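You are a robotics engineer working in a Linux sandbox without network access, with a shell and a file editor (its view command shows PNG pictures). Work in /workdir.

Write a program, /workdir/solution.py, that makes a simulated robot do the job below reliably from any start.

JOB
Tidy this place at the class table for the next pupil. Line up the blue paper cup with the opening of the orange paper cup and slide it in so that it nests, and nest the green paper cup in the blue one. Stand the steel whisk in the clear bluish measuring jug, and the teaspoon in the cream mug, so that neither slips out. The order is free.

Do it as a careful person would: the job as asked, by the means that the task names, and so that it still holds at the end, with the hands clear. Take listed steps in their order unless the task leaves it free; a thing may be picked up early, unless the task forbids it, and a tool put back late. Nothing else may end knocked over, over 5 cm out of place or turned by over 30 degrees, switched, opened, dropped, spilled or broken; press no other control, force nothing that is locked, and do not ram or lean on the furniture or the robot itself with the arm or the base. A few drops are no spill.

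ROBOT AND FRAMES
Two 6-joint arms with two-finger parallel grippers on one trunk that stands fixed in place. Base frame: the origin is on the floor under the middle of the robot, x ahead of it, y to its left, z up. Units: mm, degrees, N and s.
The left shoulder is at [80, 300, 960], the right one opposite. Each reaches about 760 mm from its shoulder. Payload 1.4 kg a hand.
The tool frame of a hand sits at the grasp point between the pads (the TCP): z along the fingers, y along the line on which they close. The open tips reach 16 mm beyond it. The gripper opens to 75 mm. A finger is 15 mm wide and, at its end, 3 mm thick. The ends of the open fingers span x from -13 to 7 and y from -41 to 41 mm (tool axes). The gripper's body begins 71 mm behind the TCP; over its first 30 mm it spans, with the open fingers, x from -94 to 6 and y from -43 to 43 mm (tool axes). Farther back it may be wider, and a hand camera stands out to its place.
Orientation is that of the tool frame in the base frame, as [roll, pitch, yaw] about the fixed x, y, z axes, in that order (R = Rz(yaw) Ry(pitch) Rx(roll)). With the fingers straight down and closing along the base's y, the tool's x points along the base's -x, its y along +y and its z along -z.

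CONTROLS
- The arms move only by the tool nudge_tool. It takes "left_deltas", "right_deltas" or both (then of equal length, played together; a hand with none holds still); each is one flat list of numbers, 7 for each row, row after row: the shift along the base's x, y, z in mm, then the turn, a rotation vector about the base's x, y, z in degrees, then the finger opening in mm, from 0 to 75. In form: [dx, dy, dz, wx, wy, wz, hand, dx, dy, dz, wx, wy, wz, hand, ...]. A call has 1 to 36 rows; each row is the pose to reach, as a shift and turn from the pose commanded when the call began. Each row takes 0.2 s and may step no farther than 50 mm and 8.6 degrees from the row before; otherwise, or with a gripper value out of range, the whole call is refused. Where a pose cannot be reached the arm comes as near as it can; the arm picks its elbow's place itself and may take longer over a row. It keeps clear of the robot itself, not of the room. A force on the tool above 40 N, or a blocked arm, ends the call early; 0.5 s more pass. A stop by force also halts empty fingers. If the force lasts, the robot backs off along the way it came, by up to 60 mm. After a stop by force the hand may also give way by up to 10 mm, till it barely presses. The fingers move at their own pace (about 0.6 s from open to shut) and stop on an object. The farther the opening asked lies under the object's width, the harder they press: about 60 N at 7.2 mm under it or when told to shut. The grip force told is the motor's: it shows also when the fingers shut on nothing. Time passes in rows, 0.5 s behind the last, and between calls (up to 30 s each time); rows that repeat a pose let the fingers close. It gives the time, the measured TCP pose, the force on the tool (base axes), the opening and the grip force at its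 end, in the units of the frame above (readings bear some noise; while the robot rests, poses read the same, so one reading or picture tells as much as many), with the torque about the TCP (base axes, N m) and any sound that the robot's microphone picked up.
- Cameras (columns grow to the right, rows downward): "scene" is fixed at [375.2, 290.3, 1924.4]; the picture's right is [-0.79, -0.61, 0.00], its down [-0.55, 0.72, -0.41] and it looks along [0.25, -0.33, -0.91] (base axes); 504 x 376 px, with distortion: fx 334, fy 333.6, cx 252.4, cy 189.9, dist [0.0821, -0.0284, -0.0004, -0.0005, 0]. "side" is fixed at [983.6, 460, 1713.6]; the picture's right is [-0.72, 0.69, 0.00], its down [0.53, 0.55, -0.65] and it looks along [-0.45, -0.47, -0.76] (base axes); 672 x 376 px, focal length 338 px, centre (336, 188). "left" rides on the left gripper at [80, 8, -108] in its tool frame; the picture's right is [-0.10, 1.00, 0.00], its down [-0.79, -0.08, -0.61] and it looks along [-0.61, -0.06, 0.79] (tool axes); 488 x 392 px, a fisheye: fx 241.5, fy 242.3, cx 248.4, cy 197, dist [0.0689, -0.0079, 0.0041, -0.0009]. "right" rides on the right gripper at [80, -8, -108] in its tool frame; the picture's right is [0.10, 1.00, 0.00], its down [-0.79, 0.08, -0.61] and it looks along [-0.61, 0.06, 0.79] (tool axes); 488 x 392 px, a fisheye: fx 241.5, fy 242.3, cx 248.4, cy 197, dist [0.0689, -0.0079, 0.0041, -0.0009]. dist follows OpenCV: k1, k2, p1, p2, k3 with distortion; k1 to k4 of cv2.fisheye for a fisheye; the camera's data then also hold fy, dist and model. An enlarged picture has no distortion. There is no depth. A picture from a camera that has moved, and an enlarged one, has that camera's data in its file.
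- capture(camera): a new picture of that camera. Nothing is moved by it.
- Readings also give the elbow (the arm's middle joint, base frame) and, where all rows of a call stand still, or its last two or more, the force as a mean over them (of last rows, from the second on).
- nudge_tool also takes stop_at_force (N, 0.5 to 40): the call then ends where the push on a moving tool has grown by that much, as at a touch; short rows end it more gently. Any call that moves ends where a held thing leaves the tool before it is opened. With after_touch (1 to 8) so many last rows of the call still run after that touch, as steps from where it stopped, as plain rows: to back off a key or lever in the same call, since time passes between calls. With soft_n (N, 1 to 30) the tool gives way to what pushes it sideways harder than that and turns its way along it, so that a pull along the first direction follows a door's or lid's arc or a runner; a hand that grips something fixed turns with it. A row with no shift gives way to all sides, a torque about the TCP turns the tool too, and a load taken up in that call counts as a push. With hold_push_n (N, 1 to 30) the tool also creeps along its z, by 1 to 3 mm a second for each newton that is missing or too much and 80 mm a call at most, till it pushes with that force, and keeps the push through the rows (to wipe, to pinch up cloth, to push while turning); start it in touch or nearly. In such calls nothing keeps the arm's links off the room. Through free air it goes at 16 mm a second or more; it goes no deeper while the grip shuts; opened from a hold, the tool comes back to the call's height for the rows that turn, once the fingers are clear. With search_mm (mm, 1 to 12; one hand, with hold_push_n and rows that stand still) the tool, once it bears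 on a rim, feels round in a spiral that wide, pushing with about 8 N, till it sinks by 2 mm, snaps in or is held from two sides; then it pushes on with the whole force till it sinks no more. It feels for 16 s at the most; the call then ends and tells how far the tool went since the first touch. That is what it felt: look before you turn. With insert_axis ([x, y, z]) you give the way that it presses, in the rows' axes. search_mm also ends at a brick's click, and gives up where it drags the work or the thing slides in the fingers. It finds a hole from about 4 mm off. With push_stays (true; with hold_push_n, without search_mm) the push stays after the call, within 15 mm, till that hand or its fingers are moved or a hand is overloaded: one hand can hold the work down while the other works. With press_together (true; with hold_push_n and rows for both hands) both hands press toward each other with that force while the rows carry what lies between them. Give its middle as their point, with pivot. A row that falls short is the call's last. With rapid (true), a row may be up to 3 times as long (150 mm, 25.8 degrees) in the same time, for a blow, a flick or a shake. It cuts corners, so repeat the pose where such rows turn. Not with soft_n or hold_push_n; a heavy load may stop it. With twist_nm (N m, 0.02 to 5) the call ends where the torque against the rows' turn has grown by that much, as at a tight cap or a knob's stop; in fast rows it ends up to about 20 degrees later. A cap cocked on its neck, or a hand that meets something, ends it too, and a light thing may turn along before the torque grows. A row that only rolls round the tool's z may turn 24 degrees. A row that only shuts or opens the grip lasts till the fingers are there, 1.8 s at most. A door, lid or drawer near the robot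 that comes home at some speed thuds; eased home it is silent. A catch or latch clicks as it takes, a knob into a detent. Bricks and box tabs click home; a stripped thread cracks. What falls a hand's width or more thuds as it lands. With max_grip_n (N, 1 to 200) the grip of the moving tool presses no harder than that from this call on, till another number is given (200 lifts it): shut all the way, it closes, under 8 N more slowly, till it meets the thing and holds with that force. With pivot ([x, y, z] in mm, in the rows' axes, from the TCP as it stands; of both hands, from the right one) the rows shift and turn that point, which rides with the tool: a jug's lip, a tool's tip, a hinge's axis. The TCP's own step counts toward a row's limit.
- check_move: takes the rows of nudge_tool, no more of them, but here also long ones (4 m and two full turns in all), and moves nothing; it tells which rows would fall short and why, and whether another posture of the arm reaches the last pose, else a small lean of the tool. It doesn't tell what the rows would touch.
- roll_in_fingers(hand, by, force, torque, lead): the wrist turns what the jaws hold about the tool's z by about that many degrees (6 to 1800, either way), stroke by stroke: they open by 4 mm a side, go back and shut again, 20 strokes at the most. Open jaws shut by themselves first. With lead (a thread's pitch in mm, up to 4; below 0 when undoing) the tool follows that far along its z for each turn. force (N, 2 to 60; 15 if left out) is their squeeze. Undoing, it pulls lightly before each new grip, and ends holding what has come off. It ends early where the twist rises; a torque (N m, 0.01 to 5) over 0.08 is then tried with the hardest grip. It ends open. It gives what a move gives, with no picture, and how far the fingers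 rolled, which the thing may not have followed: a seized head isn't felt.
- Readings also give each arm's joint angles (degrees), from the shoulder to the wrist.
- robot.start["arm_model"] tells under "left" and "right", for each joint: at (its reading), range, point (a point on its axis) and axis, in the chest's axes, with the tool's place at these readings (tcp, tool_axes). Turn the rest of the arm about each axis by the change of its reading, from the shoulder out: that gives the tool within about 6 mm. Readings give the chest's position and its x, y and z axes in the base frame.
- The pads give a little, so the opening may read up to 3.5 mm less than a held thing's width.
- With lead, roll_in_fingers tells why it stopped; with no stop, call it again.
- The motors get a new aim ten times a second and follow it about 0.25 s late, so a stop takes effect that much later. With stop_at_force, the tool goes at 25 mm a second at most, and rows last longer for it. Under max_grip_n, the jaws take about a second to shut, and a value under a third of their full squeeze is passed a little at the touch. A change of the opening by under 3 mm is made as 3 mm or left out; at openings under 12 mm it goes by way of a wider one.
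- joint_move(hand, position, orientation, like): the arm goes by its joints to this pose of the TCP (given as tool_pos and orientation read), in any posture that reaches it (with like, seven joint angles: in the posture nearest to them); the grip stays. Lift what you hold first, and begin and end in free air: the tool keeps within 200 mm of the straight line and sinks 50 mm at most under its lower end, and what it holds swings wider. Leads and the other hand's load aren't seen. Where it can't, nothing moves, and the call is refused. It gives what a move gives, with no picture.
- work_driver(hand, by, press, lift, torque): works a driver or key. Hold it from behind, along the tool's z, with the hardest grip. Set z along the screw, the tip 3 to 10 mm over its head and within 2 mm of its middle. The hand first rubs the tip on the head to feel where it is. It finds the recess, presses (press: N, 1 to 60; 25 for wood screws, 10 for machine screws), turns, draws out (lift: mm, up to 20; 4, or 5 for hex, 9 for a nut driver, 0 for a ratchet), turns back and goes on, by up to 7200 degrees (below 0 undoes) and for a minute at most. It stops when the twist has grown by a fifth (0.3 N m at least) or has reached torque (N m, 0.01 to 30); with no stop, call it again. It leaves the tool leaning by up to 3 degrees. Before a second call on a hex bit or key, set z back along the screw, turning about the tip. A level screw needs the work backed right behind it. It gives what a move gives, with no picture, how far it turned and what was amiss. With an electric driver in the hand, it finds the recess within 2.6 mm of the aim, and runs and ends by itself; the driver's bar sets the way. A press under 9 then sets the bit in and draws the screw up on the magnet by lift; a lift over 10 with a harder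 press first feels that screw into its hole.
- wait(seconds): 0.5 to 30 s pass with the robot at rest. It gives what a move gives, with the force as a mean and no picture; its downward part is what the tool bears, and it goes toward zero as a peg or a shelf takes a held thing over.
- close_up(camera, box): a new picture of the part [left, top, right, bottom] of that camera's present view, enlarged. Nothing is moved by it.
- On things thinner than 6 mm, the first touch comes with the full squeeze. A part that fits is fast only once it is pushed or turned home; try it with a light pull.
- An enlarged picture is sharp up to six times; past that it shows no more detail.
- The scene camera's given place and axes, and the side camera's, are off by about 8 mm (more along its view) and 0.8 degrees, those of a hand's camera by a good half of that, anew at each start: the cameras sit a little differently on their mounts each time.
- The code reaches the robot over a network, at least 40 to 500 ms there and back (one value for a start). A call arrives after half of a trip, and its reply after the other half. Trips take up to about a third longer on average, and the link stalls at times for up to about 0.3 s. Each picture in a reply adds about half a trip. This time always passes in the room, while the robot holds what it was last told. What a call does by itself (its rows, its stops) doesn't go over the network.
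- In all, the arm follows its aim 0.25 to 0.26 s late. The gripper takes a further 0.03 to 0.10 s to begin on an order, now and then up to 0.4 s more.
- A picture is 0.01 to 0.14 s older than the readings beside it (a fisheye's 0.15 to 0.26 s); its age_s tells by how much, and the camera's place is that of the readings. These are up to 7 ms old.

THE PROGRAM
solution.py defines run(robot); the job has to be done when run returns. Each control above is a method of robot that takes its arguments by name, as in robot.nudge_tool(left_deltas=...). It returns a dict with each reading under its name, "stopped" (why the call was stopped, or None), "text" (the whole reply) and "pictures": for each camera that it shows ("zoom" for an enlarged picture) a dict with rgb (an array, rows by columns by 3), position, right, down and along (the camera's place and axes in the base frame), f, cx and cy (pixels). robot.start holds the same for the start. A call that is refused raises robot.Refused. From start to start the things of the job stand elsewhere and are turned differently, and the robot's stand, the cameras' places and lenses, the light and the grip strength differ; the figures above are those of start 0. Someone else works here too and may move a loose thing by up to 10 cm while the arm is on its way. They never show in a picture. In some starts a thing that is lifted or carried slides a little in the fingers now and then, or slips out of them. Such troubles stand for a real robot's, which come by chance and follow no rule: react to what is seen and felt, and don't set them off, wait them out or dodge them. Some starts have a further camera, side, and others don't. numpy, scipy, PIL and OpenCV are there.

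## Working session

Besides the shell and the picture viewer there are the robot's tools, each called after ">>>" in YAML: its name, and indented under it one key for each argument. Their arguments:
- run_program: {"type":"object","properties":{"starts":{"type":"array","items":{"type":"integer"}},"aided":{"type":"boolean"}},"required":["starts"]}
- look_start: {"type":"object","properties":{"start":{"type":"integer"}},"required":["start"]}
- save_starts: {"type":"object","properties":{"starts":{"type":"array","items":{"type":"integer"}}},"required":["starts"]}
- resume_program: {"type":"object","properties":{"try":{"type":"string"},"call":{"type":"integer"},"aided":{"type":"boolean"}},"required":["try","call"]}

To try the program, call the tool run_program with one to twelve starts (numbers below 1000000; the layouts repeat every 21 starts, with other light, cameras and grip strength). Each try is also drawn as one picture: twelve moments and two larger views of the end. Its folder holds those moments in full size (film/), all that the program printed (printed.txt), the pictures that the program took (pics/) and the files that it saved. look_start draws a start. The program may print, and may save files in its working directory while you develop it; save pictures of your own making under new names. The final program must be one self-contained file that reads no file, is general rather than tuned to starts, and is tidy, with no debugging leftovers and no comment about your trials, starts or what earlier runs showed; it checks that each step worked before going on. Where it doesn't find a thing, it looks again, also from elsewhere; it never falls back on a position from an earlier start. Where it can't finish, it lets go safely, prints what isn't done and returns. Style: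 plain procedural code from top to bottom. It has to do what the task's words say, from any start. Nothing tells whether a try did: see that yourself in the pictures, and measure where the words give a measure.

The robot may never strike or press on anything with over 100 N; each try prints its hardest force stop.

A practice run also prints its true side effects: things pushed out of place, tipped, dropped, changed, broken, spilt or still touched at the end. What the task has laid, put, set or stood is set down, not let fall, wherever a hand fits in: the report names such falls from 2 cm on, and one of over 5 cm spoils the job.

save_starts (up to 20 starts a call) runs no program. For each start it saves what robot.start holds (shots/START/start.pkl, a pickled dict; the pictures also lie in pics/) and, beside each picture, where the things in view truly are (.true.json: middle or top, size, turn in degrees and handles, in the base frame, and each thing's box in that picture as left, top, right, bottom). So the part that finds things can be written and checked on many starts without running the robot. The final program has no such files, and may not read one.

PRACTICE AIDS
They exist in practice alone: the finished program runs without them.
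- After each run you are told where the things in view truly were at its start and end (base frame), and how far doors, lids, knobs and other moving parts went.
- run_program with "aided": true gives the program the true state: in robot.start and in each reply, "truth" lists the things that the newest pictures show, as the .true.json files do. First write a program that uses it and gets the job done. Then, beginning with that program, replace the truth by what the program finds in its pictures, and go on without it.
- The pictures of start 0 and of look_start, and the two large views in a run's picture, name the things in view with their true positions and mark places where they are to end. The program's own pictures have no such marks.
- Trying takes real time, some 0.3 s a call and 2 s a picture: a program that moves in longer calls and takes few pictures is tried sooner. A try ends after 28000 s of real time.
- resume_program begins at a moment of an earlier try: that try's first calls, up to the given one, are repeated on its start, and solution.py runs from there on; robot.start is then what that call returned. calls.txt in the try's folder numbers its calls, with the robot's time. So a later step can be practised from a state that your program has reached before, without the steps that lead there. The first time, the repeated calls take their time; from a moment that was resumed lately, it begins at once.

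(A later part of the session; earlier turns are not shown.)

```bash
cd /workdir; cat runs/017_start5/log.txt | cut -c1-190 | grep -v '^    ~.*located' | grep -v "^   c" | head -140; grep '~.*inside' runs/017_start1/log.txt | cut -c1-200 | head -5; cat replay.py mont.py
```

```text
kept state2.pkl after call 46
SURVEY c52 unseen [] clutter []
PLAN cup 0.0 left None
 [1] c57 located cup mv [-0.7 -0.1  0. ] 0.0d L1.13 [1.2 1.3 1.5 1.2 1.1 1.1 1.5 0.3 1.1] [1.  1.5 1.5 1.5] T[12 -2  0] z902 t0/0
 [2] c61 located cup mv [0.2 0.7 0. ] 0.0d L1.06 [1.2 1.3 1.4 0.9 1.1 1.  0.4 1. ] [1.1 1.4 1.5] T[12 -3  0] z902 t0/0
 [3] c67 held cup mv [-1.9 -0.8 -0.3] 1.1d L1.21 [1.2 1.2 0.7 1.5 0.3 1.3] [0.9 1.5 1.5 1.4 1.3 1.3] T[11 -3  0] z930 t1/1
 [4] c73 held cup mv [ 1.2  0.4 -0.7] 1.5d L0.93 [1.2 0.8 0.7 1.5 0.2 1. ] [1.2 1.5 1.2] T[12 -1  2] z1022 t1/1
 [5] c73 located cup mv [-2.2 -1.   0. ] 0.0d L0.00 [1.5 1.4] [] T[14 -1  0] z902 t0/0
SURVEY c81 unseen [] clutter []
 [6] c86 held cup mv [ 0.3  0.1 -0.3] 0.2d L0.84 [1.2 0.8 0.7 1.5 0.2 0.9] [1.5 1.3] T[12 -1  1] z1019 t2/0
 [7] c86 located cup mv [-2.2 -0.4  0. ] 0.0d L0.00 [1.4 1.4] [] T[13  0  0] z902 t0/0
ROUND ('blue cup', 'orange cup') 6 c 95
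SURVEY c101 unseen [] clutter []
PLAN cup 0.0 left None
 [8] c106 located cup mv [-0.7 -0.1  0. ] 0.0d L1.11 [1.4 1.3 1.5 1.1 1.  1.1 1.5 0.4 1.3] [1.  1.5 1.5 1.5] T[12 -2  0] z902 t0/0
 [9] c110 located cup mv [0.3 0.8 0. ] 0.0d L1.08 [1.3 1.4 1.4 0.9 1.1 0.9 0.3 1.1] [1.1 1.3 1.5] T[11 -3  0] z902 t0/0
 [10] c116 held cup mv [-2.6 -1.6 -0.3] 2.3d L1.17 [1.1 1.2 0.9 1.5 0.2 1.3] [1.  1.5 1.5 1.4 1.4 1.2] T[11 -3  0] z932 t3/2
 [11] c122 held cup mv [ 1.2  0.5 -1.1] 1.4d L0.99 [1.3 1.  0.8 1.5 0.2 1. ] [1.5 1.1] T[11 -1  2] z1023 t1/1
 [12] c122 located cup mv [-2.1 -1.   0. ] 0.0d L0.00 [1.5 1.4] [] T[14 -1  0] z902 t0/0
SURVEY c130 unseen [] clutter []
 [13] c135 held cup mv [ 0.3 -0.1 -0.1] 0.5d L0.98 [1.2 0.9 0.6 1.5 0.1 1.1] [1.5 1.1] T[12 -2  3] z1020 t1/1
 [14] c135 located cup mv [-2.5  1.3  0. ] 0.0d L0.00 [1.4 1.4] [] T[14 -2  0] z902 t0/0
ROUND ('blue cup', 'orange cup') 5 c 144
SURVEY c150 unseen [] clutter []
PLAN cup 0.0 left None
 [15] c155 located cup mv [-0.7 -0.4  0. ] 0.0d L1.07 [1.4 1.2 1.5 1.1 1.1 1.  1.5 0.4 0.9] [1.1 1.5 1.5 1.5] T[12 -2  0] z902 t0/0
 [16] c159 located cup mv [0.2 1.1 0. ] 0.0d L1.09 [1.3 1.3 1.4 0.9 1.2 1.  0.4 1.1] [1.1 1.5 1.5] T[12 -3  0] z902 t0/0
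 [17] c165 held cup mv [-2.2 -2.2 -0.3] 1.0d L0.96 [0.9 1.3 0.7 1.5 0.2 1.3] [1.  1.5 1.5] T[11 -3  1] z931 t1/1
 [18] c171 held cup mv [ 1.1  0.4 -0.3] 1.7d L1.00 [1.1 1.  0.9 1.5 0.2 0.8] [1.5 1.5 1.2] T[12 -1  2] z1020 t0/2
 [19] c171 located cup mv [-1.6 -1.6  0. ] 0.0d L0.00 [1.5 1.4] [] T[13 -1  0] z902 t0/0
SURVEY c179 unseen [] clutter []
 [20] c184 held cup mv [-0.1  0.4 -0. ] 0.1d L1.06 [1.1 1.  1.2 1.5 0.2 0.6] [1.5 1.3] T[12 -1  2] z1020 t2/0
 [21] c184 located cup mv [-2.4  0.3  0. ] 0.0d L0.00 [1.5 1.2] [] T[14 -1  0] z902 t0/0
ROUND ('blue cup', 'orange cup') 4 c 193
SURVEY c199 unseen [] clutter []
PLAN cup 0.0 left None
 [22] c204 located cup mv [-0.9 -0.4  0. ] 0.0d L1.16 [1.3 1.2 1.5 1.2 1.1 1.2 1.5 0.4 1. ] [1.2 1.5 1.5 1.5] T[12 -3  0] z902 t0/0
 [23] c208 located cup mv [0.8 1.5 0. ] 0.0d L1.05 [1.3 1.3 1.4 0.8 1.2 1.  0.3 1. ] [1.1 1.2 1.5] T[11 -4  0] z902 t0/0
 [24] c214 held cup mv [-1.3 -1.4 -0.8] 1.0d L1.02 [1.  1.2 0.7 1.5 0.2 1.3] [1.  1.5 1.5] T[11 -3  1] z932 t1/1
 [25] c220 held cup mv [ 1.4  0.8 -0.8] 0.9d L0.95 [1.  0.9 0.8 1.5 0.2 1. ] [1.2 1.5 1.2] T[12 -1  2] z1020 t1/1
 [26] c220 located cup mv [-1.4 -1.9  0. ] 0.0d L0.00 [1.3 1.3] [] T[13  0  0] z902 t0/0
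SURVEY c228 unseen [] clutter []
 [27] c233 held cup mv [0.  0.4 0.3] 0.5d L1.03 [1.1 1.  1.3 1.5 0.1 0.5] [1.5 1.2] T[12 -2  2] z1020 t2/1
 [28] c233 located cup mv [-1.8  0.4  0. ] 0.0d L0.00 [1.4 1.4] [] T[13 -1  0] z902 t0/0
ROUND ('blue cup', 'orange cup') 3 c 242
SURVEY c248 unseen [] clutter []
PLAN teaspoon 1.7 right None
 [29] c252 located teaspoon mv [-0.5  0.6 -0. ] 0.7d L0.95 [1.  1.  1.3 0.9 1.4 1.3 1.4] [0.6 0.9 0.9 0.7 1.2 1.3 1.1] T[12 -2  0] z858 t13/94
 [30] c256 located teaspoon mv [ 0.   0.4 -0. ] 0.2d L1.01 [1.2 1.  1.5 0.9 1.3 1.2 1.3] [0.8 1.  1.1 0.6] T[12 -2  0] z858 t13/94
 [31] c264 held teaspoon mv [ 0.9  1.3 -6. ] 3.5d L0.99 [1.2 0.7 1.4 0.6 1.1 1.3] [1.3 0.9 1.  1. ] T[11 -2  6] z885 t13/91
 [32] c270 held teaspoon mv [-5.   0.  -1.3] 2.7d L0.74 [1.2 1.1 1.1 1.5 1.1 0.4] [-0.   1.4 -0.2  0.7  0.8  0.7  1.2] T[11 -4  2] z1032 t85/11
 [33] c270 located mug mv [ 0.3 -0.9  0. ] 0.0d L1.06 [1.5 1.4] [1.5 1.1 1.  1.2 0.8 0.8 1.5 1.  1.5 1.4 1.5] T[12 -2  0] z899 t0/0
 [34] c276 held teaspoon mv [-3.6 -4.4  1.1] 3.4d L0.73 [] [0.5 0.9 0.4 1.5 0.7 1.2 1.5] T[15 -3 -1] z938 t89/17
 [35] c276 located mug mv [-0.5  1.1  0. ] 0.0d L0.87 [0.7 0.8 0.2 0.9] [1.5 0.9 1.5 0.5 0.9 0.9 1.3 1.3 1.5] T[13 -3  0] z899 t0/0
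   lowered [-13.4  -3.3  20.6]
 [36] c282 inside teaspoon mv [-0.1  0.3  1.1] 3.7d L0.66 [1.] [ 0.5  1.2 -0.1  1.5  0.9  0.6  0.9] T[11 -4 -2] z924 t77/22
ROUND ('teaspoon', 'mug') 6 c 285
    ~ c291 inside teaspoon mv [-0.6 -0.9  0.3] 2.5d L0.69 T[11 -4 -1] z924 t77/22
SURVEY c291 unseen [] clutter []
PLAN whisk 0.0 right None
 [37] c296 located whisk mv [-0.8  3.   0. ] 1.0d L0.86 [ 0.9  0.9  1.1  1.2  1.1 -0. ] [0.7 1.3 0.8 1.3 0.8 0.9] T[14 -3  7] z877 t0/94
 [38] c301 located whisk mv [-0.3  0.4  0. ] 0.2d L1.03 [1.  0.7 1.2 1.3 1.3 0. ] [0.7 1.4 1.1 1.3] T[14 -4  7] z877 t0/94
 [39] c307 held whisk mv [-1.5  0.3 -2.9] 4.0d L1.11 [1.2 1.  1.3 1.1 0.8] [0.9 1.1 1.2 1.3 1.3] T[15 -3 10] z907 t1/90
 [40] c313 held whisk mv [ 0.5 -0.2  1.9] 4.0d L1.00 [ 1.2  0.9  1.2  1.1 -0.3] [1.1 0.4 1.1 1.1 1.1 1.2 0.3] T[ 4 -5 -4] z1129 t107/23
 [41] c313 located jug mv [ 0.1 -0.1  0. ] 0.0d L1.36 [] [1.1 1.1 1.5 1.4 1.5 1.5 1.5] T[11 -4  0] z924 t0/0
 [42] c322 heldX whisk mv [-3.2 -0.3  0.1] 0.6d L0.61 [ 1.   0.4  0.9  1.2  1.3 -0.2] [1.1 0.5 1.  0.6 1.1 1.4 0.4] T[ 7 -5 -6] z983 t112/26
 [43] c322 located jug mv [-1.1  0.5  0. ] 0.0d L1.13 [1.3 1.2] [1.1 0.6 1.1 0.5 1.4 1.5 1.4] T[12 -4  0] z924 t0/0
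   lowered [  9.3 -17.9   8.8]
 [44] c328 inside whisk mv [5.  1.  5.1] 2.3d L0.70 [0.7 0.7 1.1 1.4 1.3 0.2] [ 0.5  0.9  1.   0.7  1.4  1.3 -0.3  0.6] T[ 13  -5 -13] z974 t126/31
ROUND ('whisk', 'jug') 6 c 330
    ~ c336 inside whisk mv [ 1.9  1.6 -0.5] 0.5d L0.31 T[13  3 -1] z974 t126/35
    ~ c336 inside teaspoon mv [-0.5 -1.2  0.3] 2.5d L0.77 T[11 -3 -1] z924 t77/22
SURVEY c336 unseen [] clutter []
PLAN whisk None None
ROUND ('whisk', 'jug') 3 c 336
    ~ c342 inside teaspoon mv [-0.3 -1.3 -0.6] 2.5d L0.83 T[10 -3  0] z924 t77/22
SURVEY c342 unseen [] clutter []
PLAN cup 0.0 left None
 [45] c347 located cup mv [-0.8 -0.8  0. ] 0.0d L1.16 [1.3 1.2 1.4 1.2 1.1 1.2 1.5 0.4 1. ] [1.2 1.5 1.5 1.5] T[12 -2  0] z902 t0/0
 [46] c351 located cup mv [0.4 1.6 0. ] 0.0d L1.08 [1.3 1.2 1.4 0.9 1.2 1.1 0.3 0.9] [1.1 1.3 1.5] T[11 -3  0] z902 t0/0
 [47] c357 held cup mv [-0.6 -1.1 -0.8] 1.0d L1.13 [1.  1.3 0.8 1.5 0.2 1.3] [0.9 1.5 1.5 1.4 1.3 1.2] T[11 -3  1] z930 t1/1
 [48] c363 held cup mv [ 1.2  0.7 -0.6] 1.5d L1.00 [1.1 1.  1.  1.5 0.2 0.9] [1.5 1.5 1.2] T[12 -2  2] z1021 t1/2
 [49] c363 located cup mv [-2.4 -1.1  0. ] 0.0d L0.00 [1.5 1.4] [] T[14 -1  0] z902 t0/0
    ~ c371 inside teaspoon mv [-0.5 -1.2 -0.3] 2.5d L0.76 T[11 -3  0] z924 t77/22
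SURVEY c371 unseen ['whisk'] clutter []
 [50] c376 held cup mv [-0.1 -0.  -0.8] 0.7d L0.96 [1.1 1.  0.7 1.5 0.1 1. ] [1.5 1.2] T[12 -1  3] z1020 t2/1
 [51] c376 located cup mv [-2.4  0.7  0. ] 0.0d L0.00 [1.5 1.4] [] T[13 -1  0] z902 t0/0
ROUND ('blue cup', 'orange cup') 2 c 385
    ~ c391 inside teaspoon mv [-0.6 -1.2 -0.2] 2.6d L0.81 T[11 -3 -1] z924 t77/22
SURVEY c391 unseen [] clutter []
PLAN whisk 2.2 right None
 [52] c397 located whisk mv [ 3.1 -1.   0. ] 0.7d L0.44 [ 0.5  0.4  0.3  0.7 -0.   1.3] [ 1.3  0.1  0.7  0.8  1.3  0.6 -0.   1.5] T[ 274 -406  104] z974 t126/94
ROUND ('whisk', 'jug') 2 c 401
    ~ c407 inside teaspoon mv [-0.5 -0.9  0.4] 2.7d L0.82 T[11 -4 -1] z924 t77/22
SURVEY c407 unseen [] clutter []
PLAN cup 0.1 left None
 [53] c412 located cup mv [-0.6 -1.   0. ] 0.0d L1.20 [1.1 1.4 1.4 1.5 1.5 0.8 1.2 0.6 0.6] [1.3 1.5 1.5 1.5 1.2 1.2 1.3] T[12 -2  0] z902 t0/0
 [54] c416 located cup mv [-0.   0.6  0. ] 0.0d L1.02 [1.1 1.4 1.3 1.  1.3 0.8 0.3] [1.  1.5 1.5] T[12 -3  0] z902 t0/0
 [55] c422 held cup mv [-0.7  0.2 -1.3] 0.6d L1.17 [0.8 1.4 1.2 1.5 0.2 1.2] [1.  1.5 1.5 1.4 1.3 1.3] T[11 -3  1] z930 t1/0
 [56] c427 held cup mv [ 0.5 -0.2 -1.1] 0.7d L1.15 [1.1 1.3 0.4 1.5 0.1 1.3] [1.2 1.4 1.5] T[11 -2  2] z1019 t1/1
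 [57] c427 located cup mv [ 0.1 -0.3  0. ] 0.0d L1.28 [1.4 1.1] [1.2 1.5 1.4] T[12 -2  0] z902 t0/0
 [58] c433 held cup mv [-3.3  2.9 -1.6] 4.2d L0.90 [1.1 0.7 1.1 0.2 0.1 1. ] [1.3 1.3 1.4] T[15 -4  3] z945 t0/5
 [59] c433 located cup mv [ 0.  -0.5  0. ] 0.0d L1.05 [1.2 1.1 1.5 1.2 0.9 0.3] [1.4] T[12 -2  0] z902 t0/0
   lowered [-6.8  5.3 40.3]
 [60] c439 inside cup mv [ 0.2  0.2 -0.5] 0.8d L1.23 [0.9 0.5 0.9 1.3 1.4 1.3 1.3] [1.3 1.2 1.5] T[11 -2  2] z937 t0/1
ROUND ('blue cup', 'orange cup') 1 c 441
    ~ c447 inside teaspoon mv [-0.6 -0.9  0.3] 2.6d L0.79 T[11 -3 -1] z924 t77/22
SURVEY c447 unseen [] clutter []
PLAN cup 0.0 left None
 [61] c451 located cup mv [-1.   0.4  0. ] 0.0d L1.24 [1.3 1.4 1.4 1.  1.5 1.2 1.4 0.5 1.1] [1.2 1.5 1.5 1.5] T[13 -3  0] z902 t0/0
 [62] c455 located cup mv [0.5 0.5 0. ] 0.0d L1.09 [1.  1.3 1.4 1.1 1.5 1.1 0.5 0.2] [1.5 1.5 1.1] T[12 -4  0] z902 t0/0
 [63] c462 held cup mv [-0.9 -1.5 -0.8] 0.8d L1.08 [1.2 1.1 0.7 1.5 0.2 1.3] [1.5 1.5 1. ] T[12 -3  1] z926 t1/1
 [64] c467 held cup mv [ 1.6  0.2 -0.5] 1.5d L0.97 [1.  0.9 1.1 1.5 0.1 0.9] [1.5 1.5 1.1] T[11 -1  2] z1048 t1/2
 [65] c467 located cup mv [-1.1 -3.5  0. ] 0.0d L0.00 [1.4 1.5] [] T[12  1  2] z937 t0/1
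    ~ c475 inside teaspoon mv [-0.6 -0.8  0.9] 2.5d L0.77 T[11 -4 -2] z924 t77/22
SURVEY c475 unseen [] clutter []
 [66] c480 held cup mv [-0.3 -0.1 -0. ] 0.9d L0.98 [1.2 0.9 0.9 1.5 0.1 1.2] [1.5 1.1] T[11 -2  2] z1053 t2/1
 [67] c480 located cup mv [-0.6 -2.4  0. ] 0.0d L0.00 [1.3 1.5] [] T[11  0  2] z937 t0/1
ROUND ('green cup', 'blue cup') 6 c 487
    ~ c493 inside teaspoon mv [-0.5 -1.1  0.1] 2.6d L0.79 T[11 -3 -1] z924 t77/22
SURVEY c493 unseen ['whisk'] clutter []
PLAN cup 0.0 left None
 [68] c497 located cup mv [-1.1  0.3  0. ] 0.0d L1.33 [1.3 1.4 1.4 0.9 1.5 1.4 1.5 0.5 1.2] [1.2 1.5 1.5 1.5] T[12 -3  0] z902 t0/0
 [69] c501 located cup mv [0.2 0.5 0. ] 0.0d L1.13 [1.  1.3 1.4 1.2 1.4 1.1 0.5 0.5] [1.5 1.5 1.1] T[12 -4  0] z902 t0/0
 [70] c507 held cup mv [-0.9 -1.2 -1.1] 0.8d L1.03 [1.1 1.2 0.8 1.5 0.2 1.4] [1.5 1.5 0.9] T[12 -3  1] z930 t1/1
 [71] c513 held cup mv [ 0.9  0.1 -0.8] 1.5d L0.96 [1.2 0.9 0.9 1.5 0.1 1. ] [1.3 1.5 1.2] T[12 -2  2] z1051 t1/1
 [72] c513 located cup mv [-1.  -3.1  0. ] 0.0d L0.00 [1.4 1.5] [] T[12  1  2] z937 t0/1
    ~ c521 inside teaspoon mv [-0.6 -1.1 -0.1] 2.6d L0.77 T[11 -3 -1] z924 t77/22
SURVEY c521 unseen ['whisk'] clutter []
 [73] c526 held cup mv [ 0.  -0.7 -0.6] 0.7d L1.02 [1.  1.  0.9 1.5 0.1 1.1] [1.5 1.2] T[11 -3  2] z1049 t2/1
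 [74] c526 located cup mv [-0.4 -1.6  0. ] 0.0d L0.00 [1.4 1.5] [] T[11 -1  2] z937 t0/1
ROUND ('green cup', 'blue cup') 5 c 534
    ~ c540 inside teaspoon mv [-0.5 -1.1  0.2] 2.7d L0.76 T[11 -3 -1] z924 t77/22
SURVEY c540 unseen ['whisk'] clutter []
PLAN cup 0.0 left None
 [75] c544 located cup mv [-1.1  0.2  0. ] 0.0d L1.22 [1.4 1.4 1.5 1.  1.5 1.2 1.4 0.4 1.2] [1.1 1.5 1.5 1.5] T[12 -3  1] z902 t0/0
 [76] c548 located cup mv [0.4 0.6 0. ] 0.0d L1.12 [1.  1.3 1.4 1.1 1.5 1.1 0.5 0.3] [1.5 1.5 1.1] T[12 -3  1] z902 t0/0
 [77] c554 held cup mv [-0.3 -1.5 -0.9] 1.6d L0.97 [1.  1.2 0.6 1.5 0.2 1.3] [1.5 1.5 1. ] T[12 -3  1] z930 t2/2
 [78] c559 held cup mv [ 1.   0.6 -0.7] 2.2d L0.94 [0.9 0.9 0.7 1.5 0.1 1. ] [1.5 1.5 1.1] T[12 -1  3] z1046 t0/2
 [79] c559 located cup mv [-0.2 -3.2  0. ] 0.0d L1.39 [0.9 1.5 1.4 1.4] [] T[11  1  2] z937 t0/1
    ~ c254 inside teaspoon mv [ 4.1 -1.1  2. ] 1.9d L0.42 T[31 13  0] z921 t67/33
"""replay.py RUN [file]: run the try's own solution.py (or another file) against its recorded replies; post-mortem in `ns`."""
import pickle,sys,os,types
class End(Exception): pass
def replay(run,file=None,patch=None):
    C=pickle.load(open(f'/workdir/runs/{run}/calls.pkl','rb')); i=[0]
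    def make(name):
        def f(**kw):
            i[0]+=1
            if i[0]>=len(C) or C[i[0]][0]!=name: raise End(f'call {i[0]} {name} vs {C[i[0]][0] if i[0]<len(C) else None}')
            return C[i[0]][2]
        return f
    robot=types.SimpleNamespace(start=C[0][2],Refused=RuntimeError,**{n:make(n) for n in ('nudge_tool','capture','close_up','wait','check_move','joint_move')})
    ns={}; file=file or f'/workdir/runs/{run}/solution.py'
    exec(compile(open(file).read(),file,'exec'),ns)
    if patch: patch(ns)
    os.makedirs('/workdir/v/replay',exist_ok=True); os.chdir('/workdir/v/replay')
    frames=[]
    try: ns['_run'](ns['_wrap'](robot))
    except Exception as e:
        print('ended:',repr(e)); tb=e.__traceback__
        while tb: frames.append((tb.tb_frame.f_code.co_name,tb.tb_frame.f_locals)); tb=tb.tb_next
    os.chdir('/workdir')
    return ns,dict(frames)
if __name__=='__main__': replay(*sys.argv[1:])
import cv2,sys,numpy as np
def mont(files,out,cols,scale=1.0,labels=None):
    ims=[cv2.imread(f) if isinstance(f,str) else f for f in files]
    ims=[cv2.resize(i,None,fx=scale,fy=scale,interpolation=cv2.INTER_CUBIC if scale>1 else cv2.INTER_AREA) for i in ims]
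    h=max(i.shape[0] for i in ims);w=max(i.shape[1] for i in ims)
    rows=(len(ims)+cols-1)//cols
    M=np.zeros((rows*h,cols*w,3),np.uint8)
    for k,i in enumerate(ims):
        i=i.copy()
        if labels: cv2.putText(i,str(labels[k]),(4,16),0,0.55,(0,255,255),2)
        M[k//cols*h:k//cols*h+i.shape[0],k%cols*w:k%cols*w+i.shape[1]]=i
    cv2.imwrite(out,M)
if __name__=='__main__':
    out=sys.argv[1];cols=int(sys.argv[2]);scale=float(sys.argv[3])
    mont(sys.argv[4:],out,cols,scale,[f.split('/')[-1][:-4] for f in sys.argv[4:]])
```

```bash
cd /workdir; python3 mont.py v/a.jpg 1 1.3 runs/017_start1/look30_located.jpg runs/017_start1/look34_located.jpg
```

```text
(no output)
```

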